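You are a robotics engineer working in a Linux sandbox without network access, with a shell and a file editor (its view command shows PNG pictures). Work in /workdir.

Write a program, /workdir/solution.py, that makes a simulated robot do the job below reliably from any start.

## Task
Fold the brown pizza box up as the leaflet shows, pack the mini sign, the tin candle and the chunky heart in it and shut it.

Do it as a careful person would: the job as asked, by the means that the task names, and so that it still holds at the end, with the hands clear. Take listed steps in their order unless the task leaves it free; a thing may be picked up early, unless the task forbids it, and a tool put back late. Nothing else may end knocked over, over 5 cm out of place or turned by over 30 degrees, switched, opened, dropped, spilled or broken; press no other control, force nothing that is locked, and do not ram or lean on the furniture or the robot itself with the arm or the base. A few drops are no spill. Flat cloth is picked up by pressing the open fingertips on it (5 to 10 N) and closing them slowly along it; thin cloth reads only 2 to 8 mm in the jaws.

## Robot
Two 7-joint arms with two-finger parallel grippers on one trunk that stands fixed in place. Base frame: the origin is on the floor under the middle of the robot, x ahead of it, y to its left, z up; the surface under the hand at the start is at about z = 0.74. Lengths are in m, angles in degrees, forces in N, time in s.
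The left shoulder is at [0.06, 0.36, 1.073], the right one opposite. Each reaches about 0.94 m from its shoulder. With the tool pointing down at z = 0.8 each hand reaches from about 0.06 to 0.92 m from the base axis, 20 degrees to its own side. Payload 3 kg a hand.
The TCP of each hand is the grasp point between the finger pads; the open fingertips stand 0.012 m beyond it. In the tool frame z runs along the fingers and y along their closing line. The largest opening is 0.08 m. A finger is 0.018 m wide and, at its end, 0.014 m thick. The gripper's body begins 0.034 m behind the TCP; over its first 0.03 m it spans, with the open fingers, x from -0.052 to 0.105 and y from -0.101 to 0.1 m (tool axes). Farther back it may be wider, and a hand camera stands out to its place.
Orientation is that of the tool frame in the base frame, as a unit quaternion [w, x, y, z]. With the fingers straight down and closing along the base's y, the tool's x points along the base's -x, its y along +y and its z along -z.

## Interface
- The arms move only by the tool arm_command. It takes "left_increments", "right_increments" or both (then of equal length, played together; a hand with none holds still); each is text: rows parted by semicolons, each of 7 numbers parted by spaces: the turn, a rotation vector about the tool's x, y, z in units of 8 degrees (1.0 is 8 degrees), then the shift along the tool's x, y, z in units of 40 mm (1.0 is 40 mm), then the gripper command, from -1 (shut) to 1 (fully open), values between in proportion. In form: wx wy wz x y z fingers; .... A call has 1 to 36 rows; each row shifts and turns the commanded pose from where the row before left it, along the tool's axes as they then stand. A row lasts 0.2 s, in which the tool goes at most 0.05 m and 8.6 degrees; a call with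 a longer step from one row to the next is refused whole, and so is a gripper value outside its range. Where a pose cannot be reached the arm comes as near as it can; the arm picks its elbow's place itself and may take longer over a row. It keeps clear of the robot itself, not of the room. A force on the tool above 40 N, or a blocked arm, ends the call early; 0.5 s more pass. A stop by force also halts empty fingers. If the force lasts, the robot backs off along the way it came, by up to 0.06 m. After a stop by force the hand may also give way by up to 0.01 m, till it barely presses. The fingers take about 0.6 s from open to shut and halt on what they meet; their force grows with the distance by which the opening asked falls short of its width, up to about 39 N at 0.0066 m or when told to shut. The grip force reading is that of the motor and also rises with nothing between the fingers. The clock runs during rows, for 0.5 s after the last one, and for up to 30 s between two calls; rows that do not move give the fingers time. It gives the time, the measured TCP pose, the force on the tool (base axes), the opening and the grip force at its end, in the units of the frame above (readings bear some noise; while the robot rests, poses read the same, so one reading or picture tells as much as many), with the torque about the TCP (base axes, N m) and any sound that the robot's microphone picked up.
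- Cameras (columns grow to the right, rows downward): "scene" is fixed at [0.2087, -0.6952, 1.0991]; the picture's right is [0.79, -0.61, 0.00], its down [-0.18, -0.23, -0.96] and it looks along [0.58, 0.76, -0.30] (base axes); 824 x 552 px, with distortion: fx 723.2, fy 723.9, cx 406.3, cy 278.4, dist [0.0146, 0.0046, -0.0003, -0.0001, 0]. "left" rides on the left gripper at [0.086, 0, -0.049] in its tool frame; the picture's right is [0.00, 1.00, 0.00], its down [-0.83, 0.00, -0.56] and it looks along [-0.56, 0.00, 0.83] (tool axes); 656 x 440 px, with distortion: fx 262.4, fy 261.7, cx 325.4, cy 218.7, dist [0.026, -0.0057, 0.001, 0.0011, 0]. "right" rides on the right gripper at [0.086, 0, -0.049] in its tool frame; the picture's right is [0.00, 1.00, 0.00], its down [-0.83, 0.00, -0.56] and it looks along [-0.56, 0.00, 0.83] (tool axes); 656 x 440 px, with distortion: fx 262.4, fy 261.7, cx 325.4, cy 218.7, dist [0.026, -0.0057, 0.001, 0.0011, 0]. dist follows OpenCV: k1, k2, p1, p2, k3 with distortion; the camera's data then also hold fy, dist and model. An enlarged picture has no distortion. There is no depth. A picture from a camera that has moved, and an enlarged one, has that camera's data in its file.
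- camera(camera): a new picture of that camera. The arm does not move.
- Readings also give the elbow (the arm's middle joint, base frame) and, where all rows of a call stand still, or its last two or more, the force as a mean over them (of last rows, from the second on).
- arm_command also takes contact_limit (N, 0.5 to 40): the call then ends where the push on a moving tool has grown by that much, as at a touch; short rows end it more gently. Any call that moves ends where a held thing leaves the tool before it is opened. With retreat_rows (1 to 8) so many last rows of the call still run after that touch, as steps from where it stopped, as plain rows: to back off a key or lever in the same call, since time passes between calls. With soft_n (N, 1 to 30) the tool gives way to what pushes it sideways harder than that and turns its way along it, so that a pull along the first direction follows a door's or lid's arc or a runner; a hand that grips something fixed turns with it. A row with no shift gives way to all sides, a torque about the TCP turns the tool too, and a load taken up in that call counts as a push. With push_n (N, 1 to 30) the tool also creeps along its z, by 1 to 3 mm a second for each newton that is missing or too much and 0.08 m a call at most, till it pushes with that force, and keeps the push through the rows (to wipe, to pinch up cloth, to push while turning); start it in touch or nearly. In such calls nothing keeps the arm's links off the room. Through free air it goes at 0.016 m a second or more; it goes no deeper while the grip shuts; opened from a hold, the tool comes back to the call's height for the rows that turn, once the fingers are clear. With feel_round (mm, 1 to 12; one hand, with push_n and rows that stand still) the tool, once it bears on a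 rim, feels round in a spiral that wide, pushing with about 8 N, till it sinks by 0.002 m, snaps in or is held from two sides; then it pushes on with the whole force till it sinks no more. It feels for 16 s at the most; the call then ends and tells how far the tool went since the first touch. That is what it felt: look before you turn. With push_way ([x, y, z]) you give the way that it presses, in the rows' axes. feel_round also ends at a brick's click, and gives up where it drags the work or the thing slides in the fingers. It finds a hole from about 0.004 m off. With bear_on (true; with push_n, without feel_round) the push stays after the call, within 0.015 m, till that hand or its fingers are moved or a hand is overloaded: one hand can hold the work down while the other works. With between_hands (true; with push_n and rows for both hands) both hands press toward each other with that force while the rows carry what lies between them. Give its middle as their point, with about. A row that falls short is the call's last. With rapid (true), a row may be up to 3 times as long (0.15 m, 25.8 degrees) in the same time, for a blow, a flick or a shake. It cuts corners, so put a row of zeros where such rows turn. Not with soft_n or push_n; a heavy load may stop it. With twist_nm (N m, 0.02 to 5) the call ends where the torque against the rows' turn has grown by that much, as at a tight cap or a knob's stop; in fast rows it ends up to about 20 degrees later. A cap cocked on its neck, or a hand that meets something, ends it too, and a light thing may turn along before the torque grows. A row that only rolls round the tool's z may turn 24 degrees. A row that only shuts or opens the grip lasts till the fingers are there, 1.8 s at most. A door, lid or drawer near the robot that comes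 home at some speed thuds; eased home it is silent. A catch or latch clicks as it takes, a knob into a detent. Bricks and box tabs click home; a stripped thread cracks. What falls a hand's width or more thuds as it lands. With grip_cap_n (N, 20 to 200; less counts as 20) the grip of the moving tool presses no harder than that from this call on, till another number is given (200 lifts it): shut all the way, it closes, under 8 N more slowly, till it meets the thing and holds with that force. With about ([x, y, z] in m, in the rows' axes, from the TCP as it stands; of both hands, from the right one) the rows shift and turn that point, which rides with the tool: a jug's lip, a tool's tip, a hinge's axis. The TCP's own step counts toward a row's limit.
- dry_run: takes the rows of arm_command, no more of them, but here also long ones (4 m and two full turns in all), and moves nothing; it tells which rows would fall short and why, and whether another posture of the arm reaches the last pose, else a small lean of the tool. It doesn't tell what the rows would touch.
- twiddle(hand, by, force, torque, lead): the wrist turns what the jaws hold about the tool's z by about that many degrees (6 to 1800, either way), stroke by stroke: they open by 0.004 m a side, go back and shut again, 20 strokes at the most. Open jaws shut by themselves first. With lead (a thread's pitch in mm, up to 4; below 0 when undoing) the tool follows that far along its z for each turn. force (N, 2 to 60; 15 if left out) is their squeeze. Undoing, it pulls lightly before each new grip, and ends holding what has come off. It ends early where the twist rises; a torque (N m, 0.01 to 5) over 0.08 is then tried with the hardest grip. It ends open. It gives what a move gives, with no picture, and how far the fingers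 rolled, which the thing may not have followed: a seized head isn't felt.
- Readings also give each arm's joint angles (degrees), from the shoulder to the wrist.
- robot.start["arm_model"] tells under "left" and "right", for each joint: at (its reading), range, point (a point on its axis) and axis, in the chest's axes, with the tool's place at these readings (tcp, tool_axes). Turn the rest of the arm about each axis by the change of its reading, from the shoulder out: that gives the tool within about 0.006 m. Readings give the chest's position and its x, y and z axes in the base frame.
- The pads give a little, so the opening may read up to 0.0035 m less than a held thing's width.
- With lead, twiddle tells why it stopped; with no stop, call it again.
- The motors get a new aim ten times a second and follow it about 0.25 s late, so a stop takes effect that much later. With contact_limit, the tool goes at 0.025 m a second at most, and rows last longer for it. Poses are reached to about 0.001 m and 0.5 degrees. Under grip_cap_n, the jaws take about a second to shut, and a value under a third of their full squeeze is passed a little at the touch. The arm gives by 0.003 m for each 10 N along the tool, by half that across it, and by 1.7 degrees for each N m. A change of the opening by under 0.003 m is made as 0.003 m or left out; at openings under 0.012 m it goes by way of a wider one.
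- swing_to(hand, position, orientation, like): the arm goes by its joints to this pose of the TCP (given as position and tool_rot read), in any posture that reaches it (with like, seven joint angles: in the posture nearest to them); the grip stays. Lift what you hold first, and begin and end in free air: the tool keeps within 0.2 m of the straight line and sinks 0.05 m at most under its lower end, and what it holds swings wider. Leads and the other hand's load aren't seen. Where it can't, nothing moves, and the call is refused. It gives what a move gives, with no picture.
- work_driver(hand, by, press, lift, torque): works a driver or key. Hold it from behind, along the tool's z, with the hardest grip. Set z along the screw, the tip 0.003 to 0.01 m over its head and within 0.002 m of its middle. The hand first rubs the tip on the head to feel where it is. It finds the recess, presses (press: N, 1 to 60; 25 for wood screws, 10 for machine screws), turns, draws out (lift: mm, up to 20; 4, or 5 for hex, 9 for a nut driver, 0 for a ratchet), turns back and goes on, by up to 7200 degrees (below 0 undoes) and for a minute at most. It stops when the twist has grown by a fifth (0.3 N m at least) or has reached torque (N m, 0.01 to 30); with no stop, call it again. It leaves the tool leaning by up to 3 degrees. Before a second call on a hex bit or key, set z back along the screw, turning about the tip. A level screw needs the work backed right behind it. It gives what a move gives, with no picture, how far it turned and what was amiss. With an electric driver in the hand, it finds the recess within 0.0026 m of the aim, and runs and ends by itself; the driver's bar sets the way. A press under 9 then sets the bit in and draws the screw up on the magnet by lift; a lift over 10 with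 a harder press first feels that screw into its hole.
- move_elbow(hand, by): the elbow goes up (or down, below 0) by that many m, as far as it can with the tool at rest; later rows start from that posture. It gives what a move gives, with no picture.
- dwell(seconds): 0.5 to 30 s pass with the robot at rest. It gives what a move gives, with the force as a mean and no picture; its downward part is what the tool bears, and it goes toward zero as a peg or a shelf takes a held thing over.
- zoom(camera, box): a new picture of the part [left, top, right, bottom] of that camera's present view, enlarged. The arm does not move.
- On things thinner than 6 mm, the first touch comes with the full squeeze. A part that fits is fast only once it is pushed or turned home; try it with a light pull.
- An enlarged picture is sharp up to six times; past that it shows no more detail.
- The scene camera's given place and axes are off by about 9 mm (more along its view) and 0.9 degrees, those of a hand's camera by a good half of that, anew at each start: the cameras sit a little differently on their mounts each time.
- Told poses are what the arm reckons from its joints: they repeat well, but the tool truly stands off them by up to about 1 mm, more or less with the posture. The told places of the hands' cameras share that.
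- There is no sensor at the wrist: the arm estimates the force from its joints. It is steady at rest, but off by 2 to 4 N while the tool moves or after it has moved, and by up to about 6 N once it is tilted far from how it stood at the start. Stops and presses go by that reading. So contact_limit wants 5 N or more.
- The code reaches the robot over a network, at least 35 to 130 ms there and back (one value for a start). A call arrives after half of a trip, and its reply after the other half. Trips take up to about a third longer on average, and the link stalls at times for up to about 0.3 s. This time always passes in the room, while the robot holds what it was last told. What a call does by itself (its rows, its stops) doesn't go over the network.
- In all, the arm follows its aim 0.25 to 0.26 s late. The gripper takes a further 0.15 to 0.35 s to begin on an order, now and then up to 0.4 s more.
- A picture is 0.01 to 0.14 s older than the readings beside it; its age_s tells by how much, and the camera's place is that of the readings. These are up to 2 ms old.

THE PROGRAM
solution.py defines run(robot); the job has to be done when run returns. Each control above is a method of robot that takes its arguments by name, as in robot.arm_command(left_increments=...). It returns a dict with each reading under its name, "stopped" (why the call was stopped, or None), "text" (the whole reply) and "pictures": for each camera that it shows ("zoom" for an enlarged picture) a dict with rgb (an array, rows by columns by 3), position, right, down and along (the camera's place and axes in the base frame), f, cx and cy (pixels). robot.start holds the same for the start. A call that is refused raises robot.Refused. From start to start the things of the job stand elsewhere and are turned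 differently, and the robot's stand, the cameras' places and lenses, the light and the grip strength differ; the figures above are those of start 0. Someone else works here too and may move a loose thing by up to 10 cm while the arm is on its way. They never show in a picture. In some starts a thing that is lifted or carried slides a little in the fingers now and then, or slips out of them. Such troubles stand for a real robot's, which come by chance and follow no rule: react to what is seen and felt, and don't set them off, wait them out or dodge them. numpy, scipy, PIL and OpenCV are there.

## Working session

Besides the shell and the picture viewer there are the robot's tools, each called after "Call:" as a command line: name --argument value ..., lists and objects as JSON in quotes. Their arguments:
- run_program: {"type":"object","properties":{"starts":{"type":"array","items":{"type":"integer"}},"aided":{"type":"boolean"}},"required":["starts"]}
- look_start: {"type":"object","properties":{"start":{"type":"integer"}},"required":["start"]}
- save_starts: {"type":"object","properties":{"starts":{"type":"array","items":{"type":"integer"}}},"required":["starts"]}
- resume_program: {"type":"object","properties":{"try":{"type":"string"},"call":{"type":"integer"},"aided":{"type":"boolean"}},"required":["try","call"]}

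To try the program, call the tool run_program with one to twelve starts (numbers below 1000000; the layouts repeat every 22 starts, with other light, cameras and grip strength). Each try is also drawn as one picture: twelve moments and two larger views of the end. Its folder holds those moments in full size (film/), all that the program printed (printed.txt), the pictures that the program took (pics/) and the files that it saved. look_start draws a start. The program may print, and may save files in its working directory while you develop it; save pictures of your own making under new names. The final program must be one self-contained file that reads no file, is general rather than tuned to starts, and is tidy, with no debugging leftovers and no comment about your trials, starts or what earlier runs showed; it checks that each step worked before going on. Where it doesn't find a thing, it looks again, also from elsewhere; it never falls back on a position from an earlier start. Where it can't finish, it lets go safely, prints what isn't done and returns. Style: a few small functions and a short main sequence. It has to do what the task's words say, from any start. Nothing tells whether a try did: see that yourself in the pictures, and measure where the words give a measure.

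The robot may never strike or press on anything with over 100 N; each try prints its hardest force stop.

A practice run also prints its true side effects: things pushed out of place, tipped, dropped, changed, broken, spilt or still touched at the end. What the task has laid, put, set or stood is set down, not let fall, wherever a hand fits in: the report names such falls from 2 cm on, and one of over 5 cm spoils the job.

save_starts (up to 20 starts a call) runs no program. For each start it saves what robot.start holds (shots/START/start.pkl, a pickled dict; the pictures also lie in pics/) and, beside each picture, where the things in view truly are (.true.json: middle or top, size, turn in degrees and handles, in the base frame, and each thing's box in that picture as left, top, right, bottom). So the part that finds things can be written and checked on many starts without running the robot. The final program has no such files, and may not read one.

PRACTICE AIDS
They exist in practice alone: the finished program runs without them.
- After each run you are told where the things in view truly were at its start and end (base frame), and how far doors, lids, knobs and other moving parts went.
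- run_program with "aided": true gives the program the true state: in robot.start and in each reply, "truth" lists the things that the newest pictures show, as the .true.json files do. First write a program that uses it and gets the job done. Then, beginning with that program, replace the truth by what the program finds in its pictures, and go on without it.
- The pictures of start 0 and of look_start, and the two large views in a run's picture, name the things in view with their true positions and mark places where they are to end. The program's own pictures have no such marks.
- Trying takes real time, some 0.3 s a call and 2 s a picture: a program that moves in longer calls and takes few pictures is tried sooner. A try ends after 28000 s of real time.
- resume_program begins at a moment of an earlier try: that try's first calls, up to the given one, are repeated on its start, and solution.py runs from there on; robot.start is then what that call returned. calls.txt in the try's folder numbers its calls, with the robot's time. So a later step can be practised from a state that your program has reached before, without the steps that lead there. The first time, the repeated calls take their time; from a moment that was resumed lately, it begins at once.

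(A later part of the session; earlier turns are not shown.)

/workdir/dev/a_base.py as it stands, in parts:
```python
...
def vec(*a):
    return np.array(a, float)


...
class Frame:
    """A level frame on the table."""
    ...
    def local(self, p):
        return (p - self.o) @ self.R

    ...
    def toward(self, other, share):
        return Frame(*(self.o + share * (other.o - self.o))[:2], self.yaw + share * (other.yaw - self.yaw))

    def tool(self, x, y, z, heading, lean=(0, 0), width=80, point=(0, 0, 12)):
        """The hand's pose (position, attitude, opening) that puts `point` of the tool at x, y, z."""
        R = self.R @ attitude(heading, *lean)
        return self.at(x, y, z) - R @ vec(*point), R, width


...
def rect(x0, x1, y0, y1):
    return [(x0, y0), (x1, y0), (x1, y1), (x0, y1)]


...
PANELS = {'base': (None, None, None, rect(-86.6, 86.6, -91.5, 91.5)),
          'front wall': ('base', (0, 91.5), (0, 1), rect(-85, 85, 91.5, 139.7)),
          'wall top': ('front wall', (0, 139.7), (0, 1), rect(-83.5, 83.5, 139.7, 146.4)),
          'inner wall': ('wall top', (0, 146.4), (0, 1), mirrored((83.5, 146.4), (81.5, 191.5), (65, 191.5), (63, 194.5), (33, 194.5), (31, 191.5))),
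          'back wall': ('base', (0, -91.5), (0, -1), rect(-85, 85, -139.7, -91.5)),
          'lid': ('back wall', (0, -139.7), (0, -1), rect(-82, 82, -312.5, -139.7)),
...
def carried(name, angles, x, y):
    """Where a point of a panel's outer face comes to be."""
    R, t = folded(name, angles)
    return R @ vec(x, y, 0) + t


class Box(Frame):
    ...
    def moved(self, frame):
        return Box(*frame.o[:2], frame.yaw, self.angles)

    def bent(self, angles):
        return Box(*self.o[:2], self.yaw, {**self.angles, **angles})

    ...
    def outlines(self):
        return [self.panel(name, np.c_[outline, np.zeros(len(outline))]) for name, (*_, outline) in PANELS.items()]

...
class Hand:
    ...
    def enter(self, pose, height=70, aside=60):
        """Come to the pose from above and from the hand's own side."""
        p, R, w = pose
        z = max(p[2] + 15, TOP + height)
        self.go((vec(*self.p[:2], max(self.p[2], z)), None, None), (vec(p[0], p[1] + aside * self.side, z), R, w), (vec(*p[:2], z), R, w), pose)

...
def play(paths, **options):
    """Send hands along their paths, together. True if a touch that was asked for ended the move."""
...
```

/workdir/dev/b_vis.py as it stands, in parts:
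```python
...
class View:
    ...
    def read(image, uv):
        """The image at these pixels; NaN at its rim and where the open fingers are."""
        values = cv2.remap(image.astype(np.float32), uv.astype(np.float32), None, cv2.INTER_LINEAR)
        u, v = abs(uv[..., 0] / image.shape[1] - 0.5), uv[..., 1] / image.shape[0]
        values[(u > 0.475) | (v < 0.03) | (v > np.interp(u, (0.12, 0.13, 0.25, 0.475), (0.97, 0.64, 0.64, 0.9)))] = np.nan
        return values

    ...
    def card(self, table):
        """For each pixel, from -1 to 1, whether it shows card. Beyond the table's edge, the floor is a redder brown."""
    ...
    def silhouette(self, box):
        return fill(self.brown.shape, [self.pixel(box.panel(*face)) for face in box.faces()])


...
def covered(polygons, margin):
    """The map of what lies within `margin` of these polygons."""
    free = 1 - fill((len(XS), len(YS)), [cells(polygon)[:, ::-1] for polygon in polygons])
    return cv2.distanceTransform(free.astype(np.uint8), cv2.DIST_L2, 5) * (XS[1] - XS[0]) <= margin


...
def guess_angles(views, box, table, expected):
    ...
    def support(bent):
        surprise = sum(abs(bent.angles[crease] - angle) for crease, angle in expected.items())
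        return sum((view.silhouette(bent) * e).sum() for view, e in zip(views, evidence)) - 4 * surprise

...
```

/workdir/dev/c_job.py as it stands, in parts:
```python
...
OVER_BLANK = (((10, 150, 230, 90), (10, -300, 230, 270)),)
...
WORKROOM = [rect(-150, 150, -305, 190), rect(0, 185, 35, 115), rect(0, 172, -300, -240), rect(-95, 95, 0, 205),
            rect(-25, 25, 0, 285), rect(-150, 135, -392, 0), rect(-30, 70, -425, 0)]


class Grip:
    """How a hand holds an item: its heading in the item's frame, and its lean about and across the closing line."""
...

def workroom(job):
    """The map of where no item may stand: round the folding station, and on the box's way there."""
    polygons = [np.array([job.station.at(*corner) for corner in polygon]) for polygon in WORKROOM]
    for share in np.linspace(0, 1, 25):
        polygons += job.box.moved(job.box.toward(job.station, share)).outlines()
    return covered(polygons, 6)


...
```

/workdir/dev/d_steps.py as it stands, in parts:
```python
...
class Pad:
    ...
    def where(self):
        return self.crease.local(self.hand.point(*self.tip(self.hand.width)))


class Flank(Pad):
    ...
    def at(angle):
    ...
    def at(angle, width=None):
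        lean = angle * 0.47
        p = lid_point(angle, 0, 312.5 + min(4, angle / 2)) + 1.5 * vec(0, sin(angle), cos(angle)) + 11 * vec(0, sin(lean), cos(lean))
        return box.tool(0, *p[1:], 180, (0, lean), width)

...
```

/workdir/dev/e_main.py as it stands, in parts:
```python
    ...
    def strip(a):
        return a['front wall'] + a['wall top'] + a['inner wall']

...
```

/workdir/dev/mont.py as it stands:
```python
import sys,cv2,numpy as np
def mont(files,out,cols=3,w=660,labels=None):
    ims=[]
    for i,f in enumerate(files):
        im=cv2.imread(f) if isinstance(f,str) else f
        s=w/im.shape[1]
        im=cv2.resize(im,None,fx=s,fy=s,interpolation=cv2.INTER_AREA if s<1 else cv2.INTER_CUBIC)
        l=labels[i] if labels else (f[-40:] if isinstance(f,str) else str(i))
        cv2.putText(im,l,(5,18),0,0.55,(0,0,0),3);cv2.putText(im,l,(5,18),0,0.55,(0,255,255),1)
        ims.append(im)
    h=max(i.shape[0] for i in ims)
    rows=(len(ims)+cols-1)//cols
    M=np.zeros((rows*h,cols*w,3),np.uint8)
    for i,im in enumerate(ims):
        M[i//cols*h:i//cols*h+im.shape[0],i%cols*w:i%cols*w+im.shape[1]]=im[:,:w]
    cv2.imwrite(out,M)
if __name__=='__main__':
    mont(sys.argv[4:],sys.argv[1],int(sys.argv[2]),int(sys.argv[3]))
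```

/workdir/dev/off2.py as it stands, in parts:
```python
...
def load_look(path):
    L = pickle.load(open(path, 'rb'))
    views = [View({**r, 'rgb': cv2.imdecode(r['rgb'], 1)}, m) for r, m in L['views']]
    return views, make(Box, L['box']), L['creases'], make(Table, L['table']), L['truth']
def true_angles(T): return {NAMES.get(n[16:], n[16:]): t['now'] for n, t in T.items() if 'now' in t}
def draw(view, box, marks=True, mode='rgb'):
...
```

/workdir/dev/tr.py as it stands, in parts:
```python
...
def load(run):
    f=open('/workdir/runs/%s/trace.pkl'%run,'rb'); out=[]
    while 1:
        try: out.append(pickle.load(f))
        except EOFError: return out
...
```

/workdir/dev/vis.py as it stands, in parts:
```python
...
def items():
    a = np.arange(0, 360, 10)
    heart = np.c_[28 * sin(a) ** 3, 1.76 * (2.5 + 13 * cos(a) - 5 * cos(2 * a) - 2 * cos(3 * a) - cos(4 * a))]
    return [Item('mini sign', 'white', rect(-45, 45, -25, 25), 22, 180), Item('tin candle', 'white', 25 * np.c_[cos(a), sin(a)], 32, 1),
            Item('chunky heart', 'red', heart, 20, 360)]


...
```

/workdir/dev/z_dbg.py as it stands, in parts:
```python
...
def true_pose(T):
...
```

```bash
cd /workdir && cat dev/e_main.py dev/z_dbg.py dev/build
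```

```text
# ------------------------------------------------------------------ the job

def drag(left, right, box, goal):
    """Slide the open blank with a fingertip of each hand pressed on it."""
    spots = {left: (0, -15, (4, 5)), right: (0, -260, (-15, -12))}
    for hand, (x, y, lean) in spots.items():
        hand.enter(box.tool(x, y, 9, 180, lean, 0))
        hand.touch()
    count = int(max(norm(box.at(x, y) - goal.at(x, y)) for x, y, _ in spots.values()) / 5) + 2
    frames = [box.toward(goal, share) for share in np.linspace(0, 1, count + 1)]
    play({hand: [(hand.p + frame.at(x, y) - box.at(x, y), hand.R, 0) for frame in frames] for hand, (x, y, _) in spots.items()}, push_n=6)


def attempt(job, move, *args):
    """Make a move with both hands, and take them off the work however it went."""
    with suppress(Stopped):
        if job.stances is OVER_BLANK:
            play({hand: hand.path([(hand.p + vec(0, 110 * hand.side, 0), None, None)]) for hand in job.hands})
        move(job.left, job.right, job.box, *args)
    job.let_go()


def align(job, slack):
    """Bring the box to within `slack` of its station."""
    for _ in range(8):
        if job.stances is OVER_BLANK:
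            make_room(job)
        if all((abs(job.box.at(0, y) - job.station.at(0, y))[:2] < (slack, 3 * slack)).all() for y in (0, -270)):
            return
        attempt(job, slide_tray if job.locked else drag, job.station)
        job.box = job.box.moved(job.station)
        job.look({})
    raise Unfinished('the box could not be moved into place')


def fold(job, move, expected, done, slack=25):
    """Make a move until the creases' angles are seen to be as `done` wants them. It should leave them as `expected`."""
    for tries_left in range(4, -1, -1):
        if done(defaultdict(float, job.box.angles)):
            return
        if tries_left:
            align(job, slack)
            attempt(job, move)
            job.look(expected)
    raise Unfinished('"%s" did not work' % move.__name__.replace('_', ' '))


def fold_tray(job):
    def strip(a):
        return a['front wall'] + a['wall top'] + a['inner wall']

    table = job.table
    job.station = Frame(table.near + 93, np.clip(110, table.right + 385, table.left - 220), 0)
    fold(job, fold_far_side, {'far side': 76, 'far front ear': -10, 'far back ear': -10}, lambda a: a['far side'] > 60, slack=6)
    fold(job, fold_near_side, {'near side': 76, 'near front ear': -10, 'near back ear': -10}, lambda a: a['near side'] > 55)
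    fold(job, fold_front_ears, {'far front ear': 78, 'near front ear': 78, 'far side': 84, 'near side': 84},
         lambda a: min(a['far front ear'], a['near front ear']) > 45)
    fold(job, crease_front, {'wall top': 25, 'front wall': 8, 'inner wall': 5}, lambda a: strip(a) > 18)
    fold(job, roll_front, TRAY, lambda a: strip(a) > 230)
    fold(job, press_tabs, TRAY, lambda a: job.left.clicks + job.right.clicks >= 2)
    job.box, job.locked = job.box.bent(TRAY), TRAY
    fold(job, fold_back_ears, {'far back ear': 90, 'near back ear': 90}, lambda a: min(a['far back ear'], a['near back ear']) > 45)


def fold_lid(job):
    fold(job, fold_far_wing, {'far wing': 50}, lambda a: a['far wing'] > 35)
    fold(job, fold_near_wing, {'near wing': 50}, lambda a: a['near wing'] > 30, slack=15)
    fold(job, fold_flap, {'flap': 88}, lambda a: a['flap'] > 65)
    fold(job, lift_lid, {'back wall': 15, 'lid': 0}, lambda a: a['back wall'] + a['lid'] > 8)
    job.stances = OVER_TRAY
    fold(job, raise_back, {'back wall': 41, 'lid': 22}, lambda a: a['back wall'] > 28)


def pack_items(job):
    job.station, job.stances = Frame(job.table.near + 80, 40, -60), OVER_STATION
    align(job, 12)
    for item in job.items:
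        pack(job, item)


def shut_lid(job):
    fold(job, tuck_wings, {'lid': 70, 'back wall': 87, 'far wing': 88, 'near wing': 88}, lambda a: a['back wall'] + a['lid'] > 135)
    fold(job, press_lid, {'lid': 91, 'back wall': 90}, lambda a: a['back wall'] + a['lid'] > 174, slack=np.inf)


def run(robot):
    job = Job(robot)
    steps = [('find the things', Job.survey), ('fold the tray', fold_tray), ('fold the lid and the back wall', fold_lid),
             ('pack the items', pack_items), ('shut the lid', shut_lid)]
    try:
        while steps:
            steps[0][1](job)
            steps.pop(0)
    except (Unfinished, Stopped, robot.Refused) as trouble:
        print('Not done: %s (%s).' % (', '.join(name for name, _ in steps), trouble))
    job.let_go()


# ---- development only
import pickle, time
np.set_printoptions(precision=1, suppress=True, linewidth=200)
NAMES = {'left side': 'far side', 'right side': 'near side', 'left front ear': 'far front ear', 'right front ear': 'near front ear', 'left back ear': 'far back ear',
         'right back ear': 'near back ear', 'left lid wing': 'far wing', 'right lid wing': 'near wing', 'lid flap': 'flap'}
D = {'n': 0, 'T': {}, 'job': None, 't': 0}
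def short(n): return 'FW' if n == 'front wall' else ''.join(w[0] for w in n.split()) if ' ' in n else n
def true_pose(T):
    A, B = [], []
    for n, a in (('', (0, 0)), (' right side', (-86.6, 0)), (' left side', (86.6, 0)), (' front wall', (0, 91.5)), (' back wall', (0, -91.5))):
        t = T.get('brown pizza box' + n)
        if t: A.append(a); B.append(t.get('pivot', t['centre'])[:2])
    if len(A) < 2: return None
    A, B = np.array(A), np.array(B) * 1000; a, b = A - A.mean(0), B - B.mean(0)
    yaw = np.degrees(np.arctan2((a[:, 0] * b[:, 1] - a[:, 1] * b[:, 0]).sum(), (a * b).sum()))
    return vec(*(B.mean(0) - turn(0, 0, yaw)[:2, :2] @ A.mean(0)), yaw)
def log(*a):
    print('%d/%ds' % (D['n'], D['t']), *a, file=open('log.txt', 'a'))
    if D.get('echo'): print('%d/%ds' % (D['n'], D['t']), *a)
class Spy:
    def __init__(self, robot): self.r, self.start, self.Refused = robot, robot.start, robot.Refused
    def __getattr__(self, k):
        def call(**kw):
            D['n'] += 1
            r = getattr(self.r, k)(**kw)
            D['t'] = r.get('time', D['t'])
            if k not in ('camera', 'dry_run'):
                import traceback
                where = ' '.join('%s:%d' % (f.name, f.lineno) for f in traceback.extract_stack()[:-1] if f.name not in ('g', 'go', 'play', 'run', 'attempt', '<module>'))[-90:]
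                with open('trace.pkl', 'ab') as f: pickle.dump((D['n'], where, kw, {a: b for a, b in r.items() if a not in ('pictures', 'truth')}), f)
            D['T'].update({t['name']: t for t in r.get('truth') or []} if k == 'camera' else {})
            for l in r['text'].split('\n'):
                if 'heard' in l: log('  ', l)
            return r
        return call
def _stopped(self, *a): Exception.__init__(self, *a); log('  STOP', str(a[0])[:150], [h.pose()[0] - h.p for h in D['job'].hands] if 'short' in str(a[0]) else '')
Stopped.__init__ = _stopped
def report(job, tag, expected=()):
    T, b = D['T'], job.box
    A = {NAMES.get(n[16:], n[16:]): t['now'] for n, t in T.items() if 'now' in t}
    tp = true_pose(T)
    log(tag, vec(*b.o[:2], b.yaw), '' if tp is None else 'err %s' % (vec(*b.o[:2], b.yaw) - tp), ' '.join('%s=%.0f(%s)' % (short(c), b.angles[c], '%.0f' % A[c] if c in A else '') for c in expected))
def save(job, tag):
    state = {k: (vars(v) if isinstance(v, (Frame, Table)) else v) for k, v in vars(job).items() if k in ('box', 'table', 'leaflet', 'station', 'stances')}
    state.update(mounts=[h.mount for h in job.hands], items=[i.frame and vars(i.frame) for i in job.items], packed=len(job.packed), clicks=job.left.clicks + job.right.clicks)
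    pickle.dump(state, open('state_%d.pkl' % D['n'], 'wb'))
def restore(robot, s):
    job = Job(Spy(robot))
    def make(cls, d):
        if d is None: return None
        o = cls.__new__(cls); o.__dict__.update(d); return o
    job.box, job.table, job.station, job.leaflet = make(Box, s['box']), make(Table, s['table']), make(Frame, s['station']), s['leaflet']
    job.stances = [x for x in (OVER_BLANK, OVER_TRAY, OVER_STATION) if x == s['stances']][0] if s['stances'] in (OVER_BLANK, OVER_TRAY, OVER_STATION) else OVER_STATION
    for h, m in zip(job.hands, s['mounts']): h.mount[:] = m
    for i, f in zip(job.items, s['items']): i.frame = make(Frame, f)
    job.packed = job.items[:s['packed']]
    if job.box.angles.get('front wall') == 89.3 or s.get('clicks', 0) > 1: job.locked = TRAY; job.box = job.box.bent(TRAY); job.left.clicks = 2
    return job
def wrap(owner, name, after):
    f = owner[name] if isinstance(owner, dict) else getattr(owner, name)
    def g(*a, **k):
        r = f(*a, **k); after(r, *a, **k); return r
    g.__name__ = name
    owner.__setitem__(name, g) if isinstance(owner, dict) else setattr(owner, name, g)
def item_err(item):
    t = D['T'].get(item.name)
    return '%s %s' % (vec(*item.frame.o[:2], item.frame.yaw), '' if not t else 'err %s' % vec(*(item.frame.o[:2] - vec(*t['centre'][:2]) * 1000), (item.frame.yaw - t['yaw'] + item.period / 2) % item.period - item.period / 2))
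def _survey(r, job):
    report(job, 'survey'); log(' table', vec(job.table.near, job.table.right, job.table.left), 'leaflet', job.leaflet[0, :2], job.leaflet[-23, :2], [h.mount for h in job.hands])
    log(' ', *[item_err(i) for i in job.items]); save(job, '')
wrap(Job, '__init__', lambda r, job, robot: D.update(job=job))
wrap(Job, 'survey', _survey)
_views = Job.views
def _fresh(self, *a):
    D['T'] = {}; return _views(self, *a)
Job.views = _fresh
wrap(Job, 'look', lambda r, job, expected=(): (report(job, ' look', expected), save(job, '')))
wrap(Job, 'search', lambda r, job, item, views=(): log('  searched', item.name, item_err(item)))
wrap(Item, 'sight', lambda r, item, view, a=0: a or log('  sight', item.name, r, item_err(item)))
wrap(globals(), 'fit_box', lambda r, *a, **k: r or log('  fit failed'))
wrap(globals(), 'choose_grip', lambda g, job, item: log('  grip', item.name, g.hand.name, 'h %.0f' % g.hand.angles(g.pose(item.frame)[1])[0], g.pitch, g.roll, 'room %.0f' % g.clearance(item.frame, obstacles_to(job, item))))
wrap(globals(), 'pick', lambda g, job, item: log('  held %.1f' % g.hand.width))
wrap(globals(), 'lower', lambda r, job, g, f, level: log('  lowered %.1f' % r, vec(*f.o[:2], f.yaw), 'w %.1f' % g.hand.width))
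_attempt = attempt
def attempt(job, move, *a):
    log(move.__name__); _attempt(job, move, *a)
_run = run
def run(robot): _run(Spy(robot))
SEEN = {}
def peek(tag, hand=None, cams=('scene',)):
    job = D['job']
    T = {t['name']: t for c in cams for t in job.robot.camera(camera=c).get('truth') or []}
    A = {short(NAMES.get(n[16:], n[16:])): t['now'] for n, t in T.items() if 'now' in t}
    tp = true_pose(T)
    log('  ', tag, '|', ' '.join('%s=%.0f' % (k, a) for k, a in A.items() if abs(a - SEEN.get(k, 0)) > 0.9), '|', tp,
        '' if hand is None else '| tip %s F %s w %.1f' % (job.box.local(hand.point()), hand.read('wrist_force') @ job.box.R, hand.width))
    SEEN.update({k: v for k, v in A.items() if abs(v - SEEN.get(k, 0)) > 0.9})
def trace(name='left', cams=('scene',)):
    go = Hand.go
    def g(self, *a, **k):
        r = go(self, *a, **k)
        if self.name in name: peek(self.name[0] + ' ' + ' '.join(k), self, cams)
        return r
    Hand.go = g
_view_init = View.__init__
def _vi(self, picture, mount):
    _view_init(self, picture, mount); self.raw = {**picture, 'rgb': cv2.imencode('.png', picture['rgb'])[1]}
View.__init__ = _vi
_measure = Job.measure
def _m(self, views, box, creases):
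    if not hasattr(views[0], 'saved'):
        views[0].saved = True
        pickle.dump(dict(views=[(v.raw, v.mount.copy()) for v in views], box=vars(self.box.moved(box)), creases=dict(creases), table=vars(self.table), truth=D['T']), open('look_%d.pkl' % D['n'], 'wb'))
    return _measure(self, views, box, creases)
Job.measure = _m
#!/bin/sh
# build            -> final solution;  build dbg -> with logging;  build res TRY CALL <<code -> resume helper
cd /workdir/dev
cat a_base.py b_vis.py c_job.py d_steps.py e_main.py > ../solution.py
[ -n "$1" ] && cat z_dbg.py >> ../solution.py
if [ "$1" = res ]; then
python3 - "$2" "$3" >> ../solution.py <<'P'
import sys,base64
print("STATE = pickle.loads(__import__('base64').b64decode(%r))" % base64.b64encode(open('/workdir/runs/%s/state_%s.pkl'%(sys.argv[1],sys.argv[2]),'rb').read()))
print("def run(robot):\n    job = restore(robot, STATE); D['n'] = %s; D['echo'] = 1\n    try: go(job)\n    except (Unfinished, Stopped) as e: print('Not done', e)" % sys.argv[2])
P
cat >> ../solution.py
fi
[ "$1" = add ] && cat >> ../solution.py
python3 -c "exec(open('/workdir/solution.py').read())"
```

```bash
cd /workdir && cat dev/t10.py; cat dev/off2.py; ls runs | tail -20
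```

```text
exec(open('/workdir/dev/off2.py').read())
log=lambda *a: None
def show(tag,views,box,cr,table,T):
    g=guess_angles(views,box,table,cr); locked=box.angles.get('front wall')==89.3 and 'front wall' not in cr
    f=fit_box(views,g,[c for c in g.angles if not(locked and c in TRAY)]); A=true_angles(T); tp=true_pose(T)
    print(tag, f and tp is not None and vec(*f.o[:2],f.yaw)-tp, ' '.join('%s=%.0f/%s(%s)'%(short(c),g.angles[c],'%.0f'%f.angles[c] if f else '-','%.0f'%A[c] if c in A else '') for c in cr))
for run in sys.argv[1:]:
    fs=sorted(glob.glob('/workdir/runs/%s/look_*.pkl'%run),key=lambda f:int(f.split('_')[-1][:-4])); prev=None
    for f in fs:
        views,box,cr,table,T=load_look(f)
        if cr:
            show(f[14:-4],views,box,cr,table,T)
            if prev and prev[2]!=cr: show('      undone',prev[0],box,cr,table,prev[4])
        prev=views,box,cr,table,T
import sys, json, glob, pickle, time
for f in ('a_base', 'b_vis', 'c_job', 'd_steps', 'e_main', 'z_dbg'): exec(open(f'/workdir/dev/{f}.py').read())
sys.path.insert(0, '/workdir/dev')
from mont import mont
def make(cls, d):
    o = cls.__new__(cls); o.__dict__.update(d); return o
def pic(path):
    d = json.load(open(path + '.json')); d['rgb'] = cv2.imread(path + '.png')[..., ::-1].copy(); return d
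def load_look(path):
    L = pickle.load(open(path, 'rb'))
    views = [View({**r, 'rgb': cv2.imdecode(r['rgb'], 1)}, m) for r, m in L['views']]
    return views, make(Box, L['box']), L['creases'], make(Table, L['table']), L['truth']
def true_angles(T): return {NAMES.get(n[16:], n[16:]): t['now'] for n, t in T.items() if 'now' in t}
def draw(view, box, marks=True, mode='rgb'):
    im = np.clip(view.rgb[..., ::-1] * 130, 0, 255).astype(np.uint8).copy() if mode == 'rgb' else np.repeat(np.clip(getattr(view, mode) * 255, 0, 255).astype(np.uint8)[..., None], 3, 2)
    if box is not None:
        for face in box.faces():
            cv2.polylines(im, [np.round(view.pixel(box.panel(*face)) * 16).astype(np.int32)], True, (0, 255, 0), 1, cv2.LINE_AA, 4)
        if marks:
            for _, name, points, seen, across in edge_marks(view, box, 6):
                for p in seen: cv2.circle(im, tuple(np.round(p).astype(int)), 1, (0, 0, 255), -1)
    return im
088_start6
089_start6
090_start6
091_start6
092_start6
093_start6
094_start6
095_start6
096_start6
097_start6
098_start6
099_start6
100_start0
100_start1
100_start3
101_start3
102_start3
103_start1
104_start3
105_start1
```

```bash
cd /workdir && sed -i 's/- 4 \* surprise/- 2 * surprise/' dev/b_vis.py && time python3 dev/t10.py 100_start0 100_start1 100_start3
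```

```text
100_start0/look_97 [-1.1 -1.1 -0.1] fs=80/74(74) ffe=0/-6(-6) fbe=-10/-6(-6)
      undone [-0.9 -1.3 -0.1] fs=0/0(0) ffe=0/0(0) fbe=0/0()
100_start0/look_111 [-0.5 -1.7  0.1] ns=76/73(74) nfe=0/-7(-7) nbe=0/5()
      undone [-1.1 -1.2 -0.1] ns=10/2() nfe=0/-3(-0) nbe=0/0()
100_start0/look_126 [-0.3 -2.2 -0.1] ffe=60/66(72) nfe=30/29(73) fs=70/71(71) ns=70/63(72)
      undone [-0.5 -1.8  0.1] ffe=-6/-6(-6) nfe=-9/-8(-7) fs=74/74(74) ns=70/74(74)
100_start0/look_151 [-0.6 -2.3  0.1] wt=10/2(17) FW=10/8(0) iw=5/-1(0)
      undone [-0.3 -2.3 -0.1] wt=0/-1(-0) FW=0/1(0) iw=0/-0(-0)
100_start0/look_171 [-0.7 -2.3 -0. ] wt=0/-1(18) FW=8/10(0) iw=0/-0(1)
100_start0/look_196 [-0.9 -2.1  0. ] wt=-1/-2(17) FW=10/10(0) iw=0/0(0)
100_start0/look_216 [-0.7 -2.1 -0. ] wt=0/-2(18) FW=10/11(1) iw=0/-0(1)
100_start1/look_113 [-0.4  0.8  0.5] fs=80/73(74) ffe=0/-6(-7) fbe=-10/-7(-7)
      undone [-0.2  1.2  0.3] fs=0/1() ffe=0/-0(0) fbe=0/-0()
100_start1/look_127 [-0.4  1.   0.5] ns=70/72(74) nfe=-10/-9(-9) nbe=-10/-8()
      undone [-0.3  0.8  0.5] ns=10/5() nfe=0/-1(-0) nbe=0/0()
100_start1/look_142 [-0.5  0.9  0.5] ffe=50/63(70) nfe=50/56(72) fs=70/71(72) ns=70/79(72)
      undone [-0.4  1.   0.5] ffe=-6/-6(-7) nfe=-9/-9(-9) fs=73/73(74) ns=70/72(74)
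100_start1/look_167 [-0.1  0.7  0.4] wt=25/16(21) FW=8/8(4) iw=5/-2(0)
      undone [-0.5  0.9  0.5] wt=0/-2(-0) FW=0/2(0) iw=0/-2(-0)
100_start1/look_198 [0.7 0.5 0.2] fs=89/91(89) ns=80/79(89) ffe=90/89(90) nfe=90/92(90) FW=100/89(89) wt=90/91(89) iw=89/89(90)
      undone [-0.1  0.6  0.4] fs=71/71(72) ns=60/62(72) ffe=90/88(70) nfe=90/91(72) FW=8/10(4) wt=10/10(21) iw=0/1(0)
100_start1/look_213 [-0.5  1.   0.4] fbe=90/89() nbe=90/90()
      undone [-0.3  0.6  0.4] fbe=-6/-6() nbe=0/0()
100_start1/look_243 [-0.6  0.8  0.6] fw=60/51(52)
      undone [-0.5  1.   0.4] fw=0/2(0)
100_start1/look_257 [-0.5  0.7  0.6] nw=50/46(46)
      undone [-0.6  0.8  0.6] nw=0/0(0)
100_start1/look_280 [-0.6  1.3  0.5] flap=80/78(87)
      undone [-0.4  0.6  0.6] flap=0/2(0)
100_start1/look_294 [-0.3  0.7  0.4] bw=15/18() lid=0/-4(-1)
      undone [-0.4  1.2  0.4] bw=0/5() lid=0/-6(0)
100_start1/look_301 [-0.1 -0.3  0.2] bw=18/15() lid=-4/-1(-1)
      undone [-0.3  0.6  0.4] bw=18/18() lid=-4/-4(-1)
100_start1/look_308 [-0.2 -0.6  0.2] bw=15/15() lid=-1/-1(-1)
100_start1/look_315 [-0.  -0.5  0.1] bw=15/15() lid=-1/-1(-1)
100_start1/look_326 [0.2 0.5 0.1] bw=15/14() lid=-1/-2(-2)
100_start3/look_100 [ 0.5  0.8 -0.2] fs=80/74(74) ffe=0/-5(-7) fbe=-10/-5(-7)
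      undone [ 0.2  0.2 -0.2] fs=0/0(0) ffe=0/0(0) fbe=0/1()
100_start3/look_113 [ 0.   1.5 -0. ] ns=60/37(23) nfe=0/-2(0) nbe=10/-5()
      undone [ 0.5  0.8 -0.2] ns=0/-1() nfe=0/1(0) nbe=0/1()
100_start3/look_139 [ 0.2  0.1 -0.4] ffe=70/71(71) nfe=0/-3(0) fs=73/71(71) ns=40/32()
      undone [ 0.   1.6 -0.3] ffe=-5/-5(-7) nfe=0/2(0) fs=73/73(73) ns=30/29()
100_start3/look_164 [-0.3  2.  -0.2] wt=30/26(21) FW=8/1(3) iw=5/0(0)
      undone [ 0.1  1.5 -0.4] wt=0/10(-0) FW=0/-9(0) iw=0/10(-0)
100_start3/look_195 [ 0.2  2.1 -0.2] fs=90/77(77) ns=20/24(22) ffe=60/66(77) nfe=0/7(-0) FW=40/54(51) wt=10/15(54) iw=89/86(48)
      undone [-0.2  2.1 -0.2] fs=71/71(71) ns=30/28() ffe=90/87(71) nfe=10/3(0) FW=0/1(3) wt=26/27(21) iw=0/-1(0)
100_start3/look_235 [ 0.7  2.  -0.3] fs=73/75(75) ns=20/19() ffe=90/91(76) nfe=20/7(-0) FW=60/56(51) wt=70/43(50) iw=90/86(48)
      undone [ 0.3  2.1 -0.2] fs=73/74(74) ns=20/22() ffe=90/90(70) nfe=10/6(-0) FW=44/44(41) wt=22/25(52) iw=77/74(47)
100_start3/look_257 [ 0.8  2.  -0.5] fs=75/76(76) ns=30/24() ffe=90/91(76) nfe=20/6(-0) FW=60/55(51) wt=80/49(52) iw=90/86(48)
100_start3/look_288 [ 0.7  1.4 -0.2] fs=100/79(79) ns=20/22(22) ffe=60/63(80) nfe=0/4(-0) FW=30/52(50) wt=20/20(50) iw=90/84(55)
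real	0m37.820s
user	0m37.279s
sys	0m0.770s
```

```bash
cd /workdir && cat dev/mont.py; cat > /tmp/a.py <<'E'
exec(open('/workdir/dev/off2.py').read())
views,box,cr,table,T=load_look('/workdir/runs/100_start0/look_126.pkl')
A=true_angles(T); print(A)
b=box.bent({k:v for k,v in A.items() if k in PANELS})
ims=[draw(v,b,False) for v in views]+[np.repeat(((v.card(table)+1)*127).astype(np.uint8)[...,None],3,2) for v in views]
cv2.imwrite('/tmp/o.png',np.vstack([np.hstack(ims[:2]),np.hstack(ims[2:])]))
ev=[v.card(table) for v in views]
for a in range(0,111,10):
    bb=b.bent({'near front ear':a}); print(a,[round(float((v.silhouette(bb)*e).sum())) for v,e in zip(views,ev)])
E
python3 /tmp/a.py
```

```text
import sys,cv2,numpy as np
def mont(files,out,cols=3,w=660,labels=None):
    ims=[]
    for i,f in enumerate(files):
        im=cv2.imread(f) if isinstance(f,str) else f
        s=w/im.shape[1]
        im=cv2.resize(im,None,fx=s,fy=s,interpolation=cv2.INTER_AREA if s<1 else cv2.INTER_CUBIC)
        l=labels[i] if labels else (f[-40:] if isinstance(f,str) else str(i))
        cv2.putText(im,l,(5,18),0,0.55,(0,0,0),3);cv2.putText(im,l,(5,18),0,0.55,(0,255,255),1)
        ims.append(im)
    h=max(i.shape[0] for i in ims)
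    rows=(len(ims)+cols-1)//cols
    M=np.zeros((rows*h,cols*w,3),np.uint8)
    for i,im in enumerate(ims):
        M[i//cols*h:i//cols*h+im.shape[0],i%cols*w:i%cols*w+im.shape[1]]=im[:,:w]
    cv2.imwrite(out,M)
if __name__=='__main__':
    mont(sys.argv[4:],sys.argv[1],int(sys.argv[2]),int(sys.argv[3]))
{'far front ear': 72.1, 'near front ear': 73.3, 'wall top': -0.0, 'inner wall': -0.0, 'flap': 0.1, 'front wall': 0.0, 'lid': 0.0, 'far wing': 0.2, 'near wing': 0.3, 'far side': 71.4, 'near side': 71.6}
0 [37985, 43356]
10 [38383, 43404]
20 [38648, 43418]
30 [38852, 43432]
40 [38939, 43452]
50 [38962, 43471]
60 [38954, 43490]
70 [38954, 43494]
80 [38954, 43450]
90 [38960, 43427]
100 [38954, 43395]
110 [38954, 43367]
```

View /tmp/o.png

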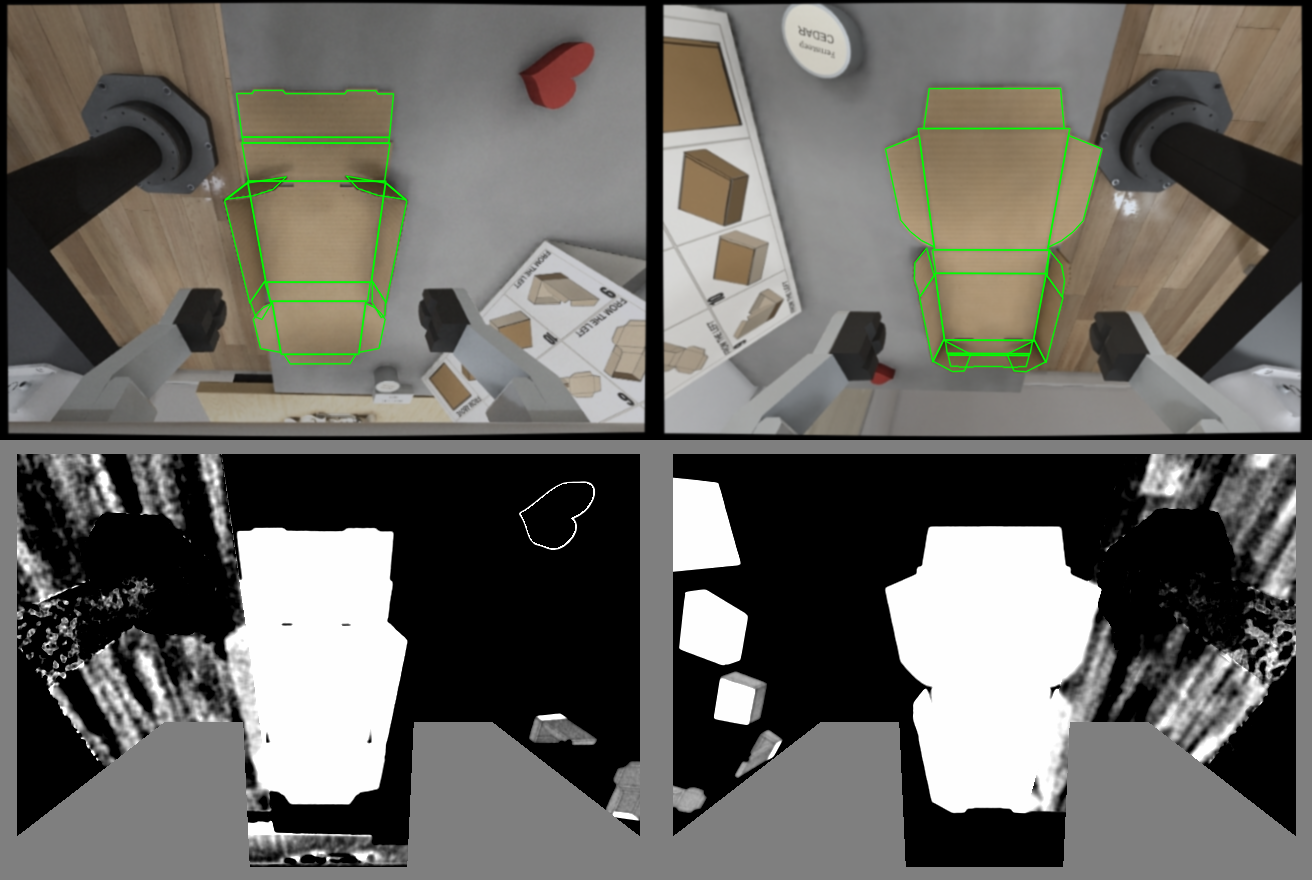

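```bash
cd /workdir && ls shots | tr '\n' ' '; cat > /tmp/a.py <<'E'
exec(open('/workdir/dev/off2.py').read())
TB={0:(555,-389),1:(505,-489),2:(505,-339),3:(455,-389),4:(505,-489),5:(555,-539),6:(455,-389),7:(555,-489),8:(455,-489),9:(455,-289),10:(455,-389),11:(505,-439),12:(505,-439),13:(505,-439),14:(555,-439),15:(455,-389),16:(455,-389),17:(505,-489),18:(455,-389),19:(455,-389),20:(555,-439),21:(555,-439)}
for s in range(22):
    T={}
    for f in glob.glob('/workdir/shots/%d/pics/*.true.json'%s):
        d=json.load(open(f)); d=d if isinstance(d,list) else d.get('things',d)
        T.update({t['name']:t for t in d})
    tp=true_pose(T); n,r=TB[s]
    L=[t for k,t in T.items() if 'leaflet' in k]
    st=Frame(n+93,np.clip(110,r+385,r+818-220),0)
    if tp is None: print(s,'?'); continue
    b=Frame(*tp)
    print(s,'edge',n,'off',vec(*(b.o-st.o)[:2],b.yaw),'x-edge at y=-15,-260:',vec(b.at(0,-15)[0]-n,b.at(0,-260)[0]-n),'leaf',L and vec(*L[0].get('centre',L[0].get('top'))[:2])*1000-(n,0),L and L[0].get('yaw'))
E
python3 /tmp/a.py
```

```text
0 1 10 11 12 13 14 15 16 17 18 19 2 20 21 22 23 3 4 5 6 7 8 9 0 edge 555 off [ 69.  -40.7 -14.5] x-edge at y=-15,-260: [158.2  96.7] leaf [] []
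1 edge 505 off [ 57.2 -96.4 -29.4] x-edge at y=-15,-260: [142.8  22.4] leaf [] []
2 edge 505 off [111.7  53.2 -14.8] x-edge at y=-15,-260: [200.9 138.3] leaf [] []
3 edge 455 off [137.7  14.3   3.5] x-edge at y=-15,-260: [231.6 246.8] leaf [] []
4 edge 505 off [ 124.8 -251.3    4.6] x-edge at y=-15,-260: [219.  238.8] leaf [] []
5 edge 555 off [ 25.9 -72.4   8.9] x-edge at y=-15,-260: [121.2 158.9] leaf [] []
6 edge 455 off [ 25.8 -14.8   3.2] x-edge at y=-15,-260: [119.6 133.4] leaf [] []
7 edge 555 off [  29.1 -107.1    5.1] x-edge at y=-15,-260: [123.4 145.2] leaf [] []
8 edge 455 off [ 165.  -102.     6.1] x-edge at y=-15,-260: [259.6 285.8] leaf [] []
9 edge 455 off [108.3  37.9  12.1] x-edge at y=-15,-260: [204.4 255.8] leaf [] []
10 edge 455 off [ 68.6 -65.   21.9] x-edge at y=-15,-260: [167.2 258.6] leaf [] []
11 edge 505 off [ 67.8 -88.   23.2] x-edge at y=-15,-260: [166.7 263.1] leaf [] []
12 edge 505 off [  60.7 -121.3   17.7] x-edge at y=-15,-260: [158.3 232.9] leaf [] []
13 edge 505 off [ 78.2 -95.  -31.3] x-edge at y=-15,-260: [163.5  36.2] leaf [] []
14 edge 555 off [ 47.2 -53.6  -4.3] x-edge at y=-15,-260: [139.  120.6] leaf [] []
15 edge 455 off [131.3 -16.   -5.3] x-edge at y=-15,-260: [222.9 200.2] leaf [] []
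16 edge 455 off [ 77.1 -42.6   3.7] x-edge at y=-15,-260: [171.1 186.9] leaf [] []
17 edge 505 off [  89.  -168.    18.3] x-edge at y=-15,-260: [186.7 263.8] leaf [] []
18 edge 455 off [115.    4.6   7.6] x-edge at y=-15,-260: [210.  242.3] leaf [] []
19 edge 455 off [ 60.  -94.    6.8] x-edge at y=-15,-260: [154.8 183.6] leaf [] []
20 edge 555 off [ 49.4 -52.3  -3.5] x-edge at y=-15,-260: [141.5 126.7] leaf [] []
21 edge 555 off [ 17.2 -56.3   4.4] x-edge at y=-15,-260: [111.4 130.1] leaf [] []
```

```bash
cd /workdir && python3 - <<'E'
import re
def sub(f,a,b):
    s=open(f).read(); assert s.count(a)==1,(f,a,s.count(a)); open(f,'w').write(s.replace(a,b))
e='dev/e_main.py'; c='dev/c_job.py'
sub(e,'''def attempt(job, move, *args):''','''def square_up(left, right, box, goal):
    """Turn and shift the open blank into line by pushing its edges with the fingertips, just above the table."""
    goal = goal.sub(0, goal.local(box.at(0, -80))[1] + 80, 0)
    edges = {left: (82.5, 175), right: (122.3, -241)}
    wanted = [box.local(goal.at(0, y))[0] for _, y in edges.values()]
    # A push at one end moves the other end the opposite way, which the side to push from has to allow for.
    sides = dict(zip(edges, np.where(vec([2.2, 0.84], [0.84, 3.8]) @ wanted > 0, -1, 1)))

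    def beside(hand, frame, gap, z=0.9):
        (x, y), s = edges[hand], sides[hand]
        return frame.tool(s * (x + gap), y, z, 180, (-3 * s, 0), 0, (9 * s, 0, 12))

    for hand in edges:
        hand.enter(beside(hand, box, 6, 8))
    frames = [box.toward(goal, share) for share in np.linspace(0, 1, int(max(np.abs(wanted)) / 5) + 3)]
    play({hand: [beside(hand, box, 6, 4), beside(hand, box, 6), beside(hand, box, 3), *[beside(hand, frame, 0) for frame in frames + [goal]],
                 beside(hand, goal, 4), beside(hand, goal, 4, 20)] for hand in edges})


def attempt(job, move, *args):''')
sub(e,'''    for _ in range(8):
        if job.stances is OVER_BLANK:''','''    for _ in range(10):
        if job.stances is OVER_BLANK:''')
sub(e,'''        attempt(job, slide_tray if job.locked else drag, job.station)
        job.box = job.box.moved(job.station)
''','''        _, goal, *beyond = route(job)
        attempt(job, slide_tray if job.locked else drag if beyond else square_up, goal)
        job.box = job.box.moved(goal)
''')
sub(e,'''    def strip(a):
        return a['front wall'] + a['wall top'] + a['inner wall']

''','')
sub(e,"{'far side': 76, 'far front ear': -10, 'far back ear': -10}","{'far side': 74, 'far front ear': -7, 'far back ear': -7}")
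sub(e,"{'near side': 76, 'near front ear': -10, 'near back ear': -10}","{'near side': 74, 'near front ear': -7, 'near back ear': -7}")
sub(e,'''{'far front ear': 78, 'near front ear': 78, 'far side': 84, 'near side': 84},
         lambda''','''{'far front ear': 72, 'near front ear': 72}, lambda''')
sub(e,"{'wall top': 25, 'front wall': 8, 'inner wall': 5}, lambda a: strip(a) > 18)","{'wall top': 21, 'front wall': 4, 'inner wall': 0}, lambda a: carried('inner wall', a, 0, 191.5)[2] > 18)")
sub(e,"lambda a: strip(a) > 230)","lambda a: a['front wall'] + a['wall top'] + a['inner wall'] > 230)")
sub(c,'''def workroom(job):
    """The map of where no item may stand: round the folding station, and on the box's way there."""
    polygons = [np.array([job.station.at(*corner) for corner in polygon]) for polygon in WORKROOM]
    for share in np.linspace(0, 1, 25):
        polygons += job.box.moved(job.box.toward(job.station, share)).outlines()
    return covered(polygons, 6)
''','''def route(job):
    """The places on the box's way to its station. The open blank is dragged there as it lies, and then squared up."""
    stop = job.station.sub(0, -137, job.box.yaw - job.station.yaw).sub(0, 137, 0)
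    direct = job.locked or (abs(stop.o - job.box.o)[:2] < (25, 12)).all()
    return [job.box, job.station] if direct else [job.box, stop, job.station]


def workroom(job):
    """The map of where no item may stand: round the folding station, and on the box's way there."""
    places = route(job)
    legs = [[start.toward(end, share) for share in np.linspace(0, 1, 15)] for start, end in zip(places, places[1:])]
    polygons = [outline for leg in legs for frame in leg for outline in job.box.moved(frame).outlines()]
    for frames, shapes in (([job.station], WORKROOM), (legs[-1], PUSHROOM)):
        polygons += [np.array([frame.at(*corner) for corner in shape]) for frame in frames for shape in shapes]
    return covered(polygons, 6)
''')
sub(c,'''rect(-30, 70, -425, 0)]
''','''rect(-30, 70, -425, 0)]
# The same while the blank is squared up.
PUSHROOM = [rect(-108, 108, 160, 190), rect(-148, 148, -256, -226)]
''')
E
sh dev/build dbg
```

```text
(no output)
```

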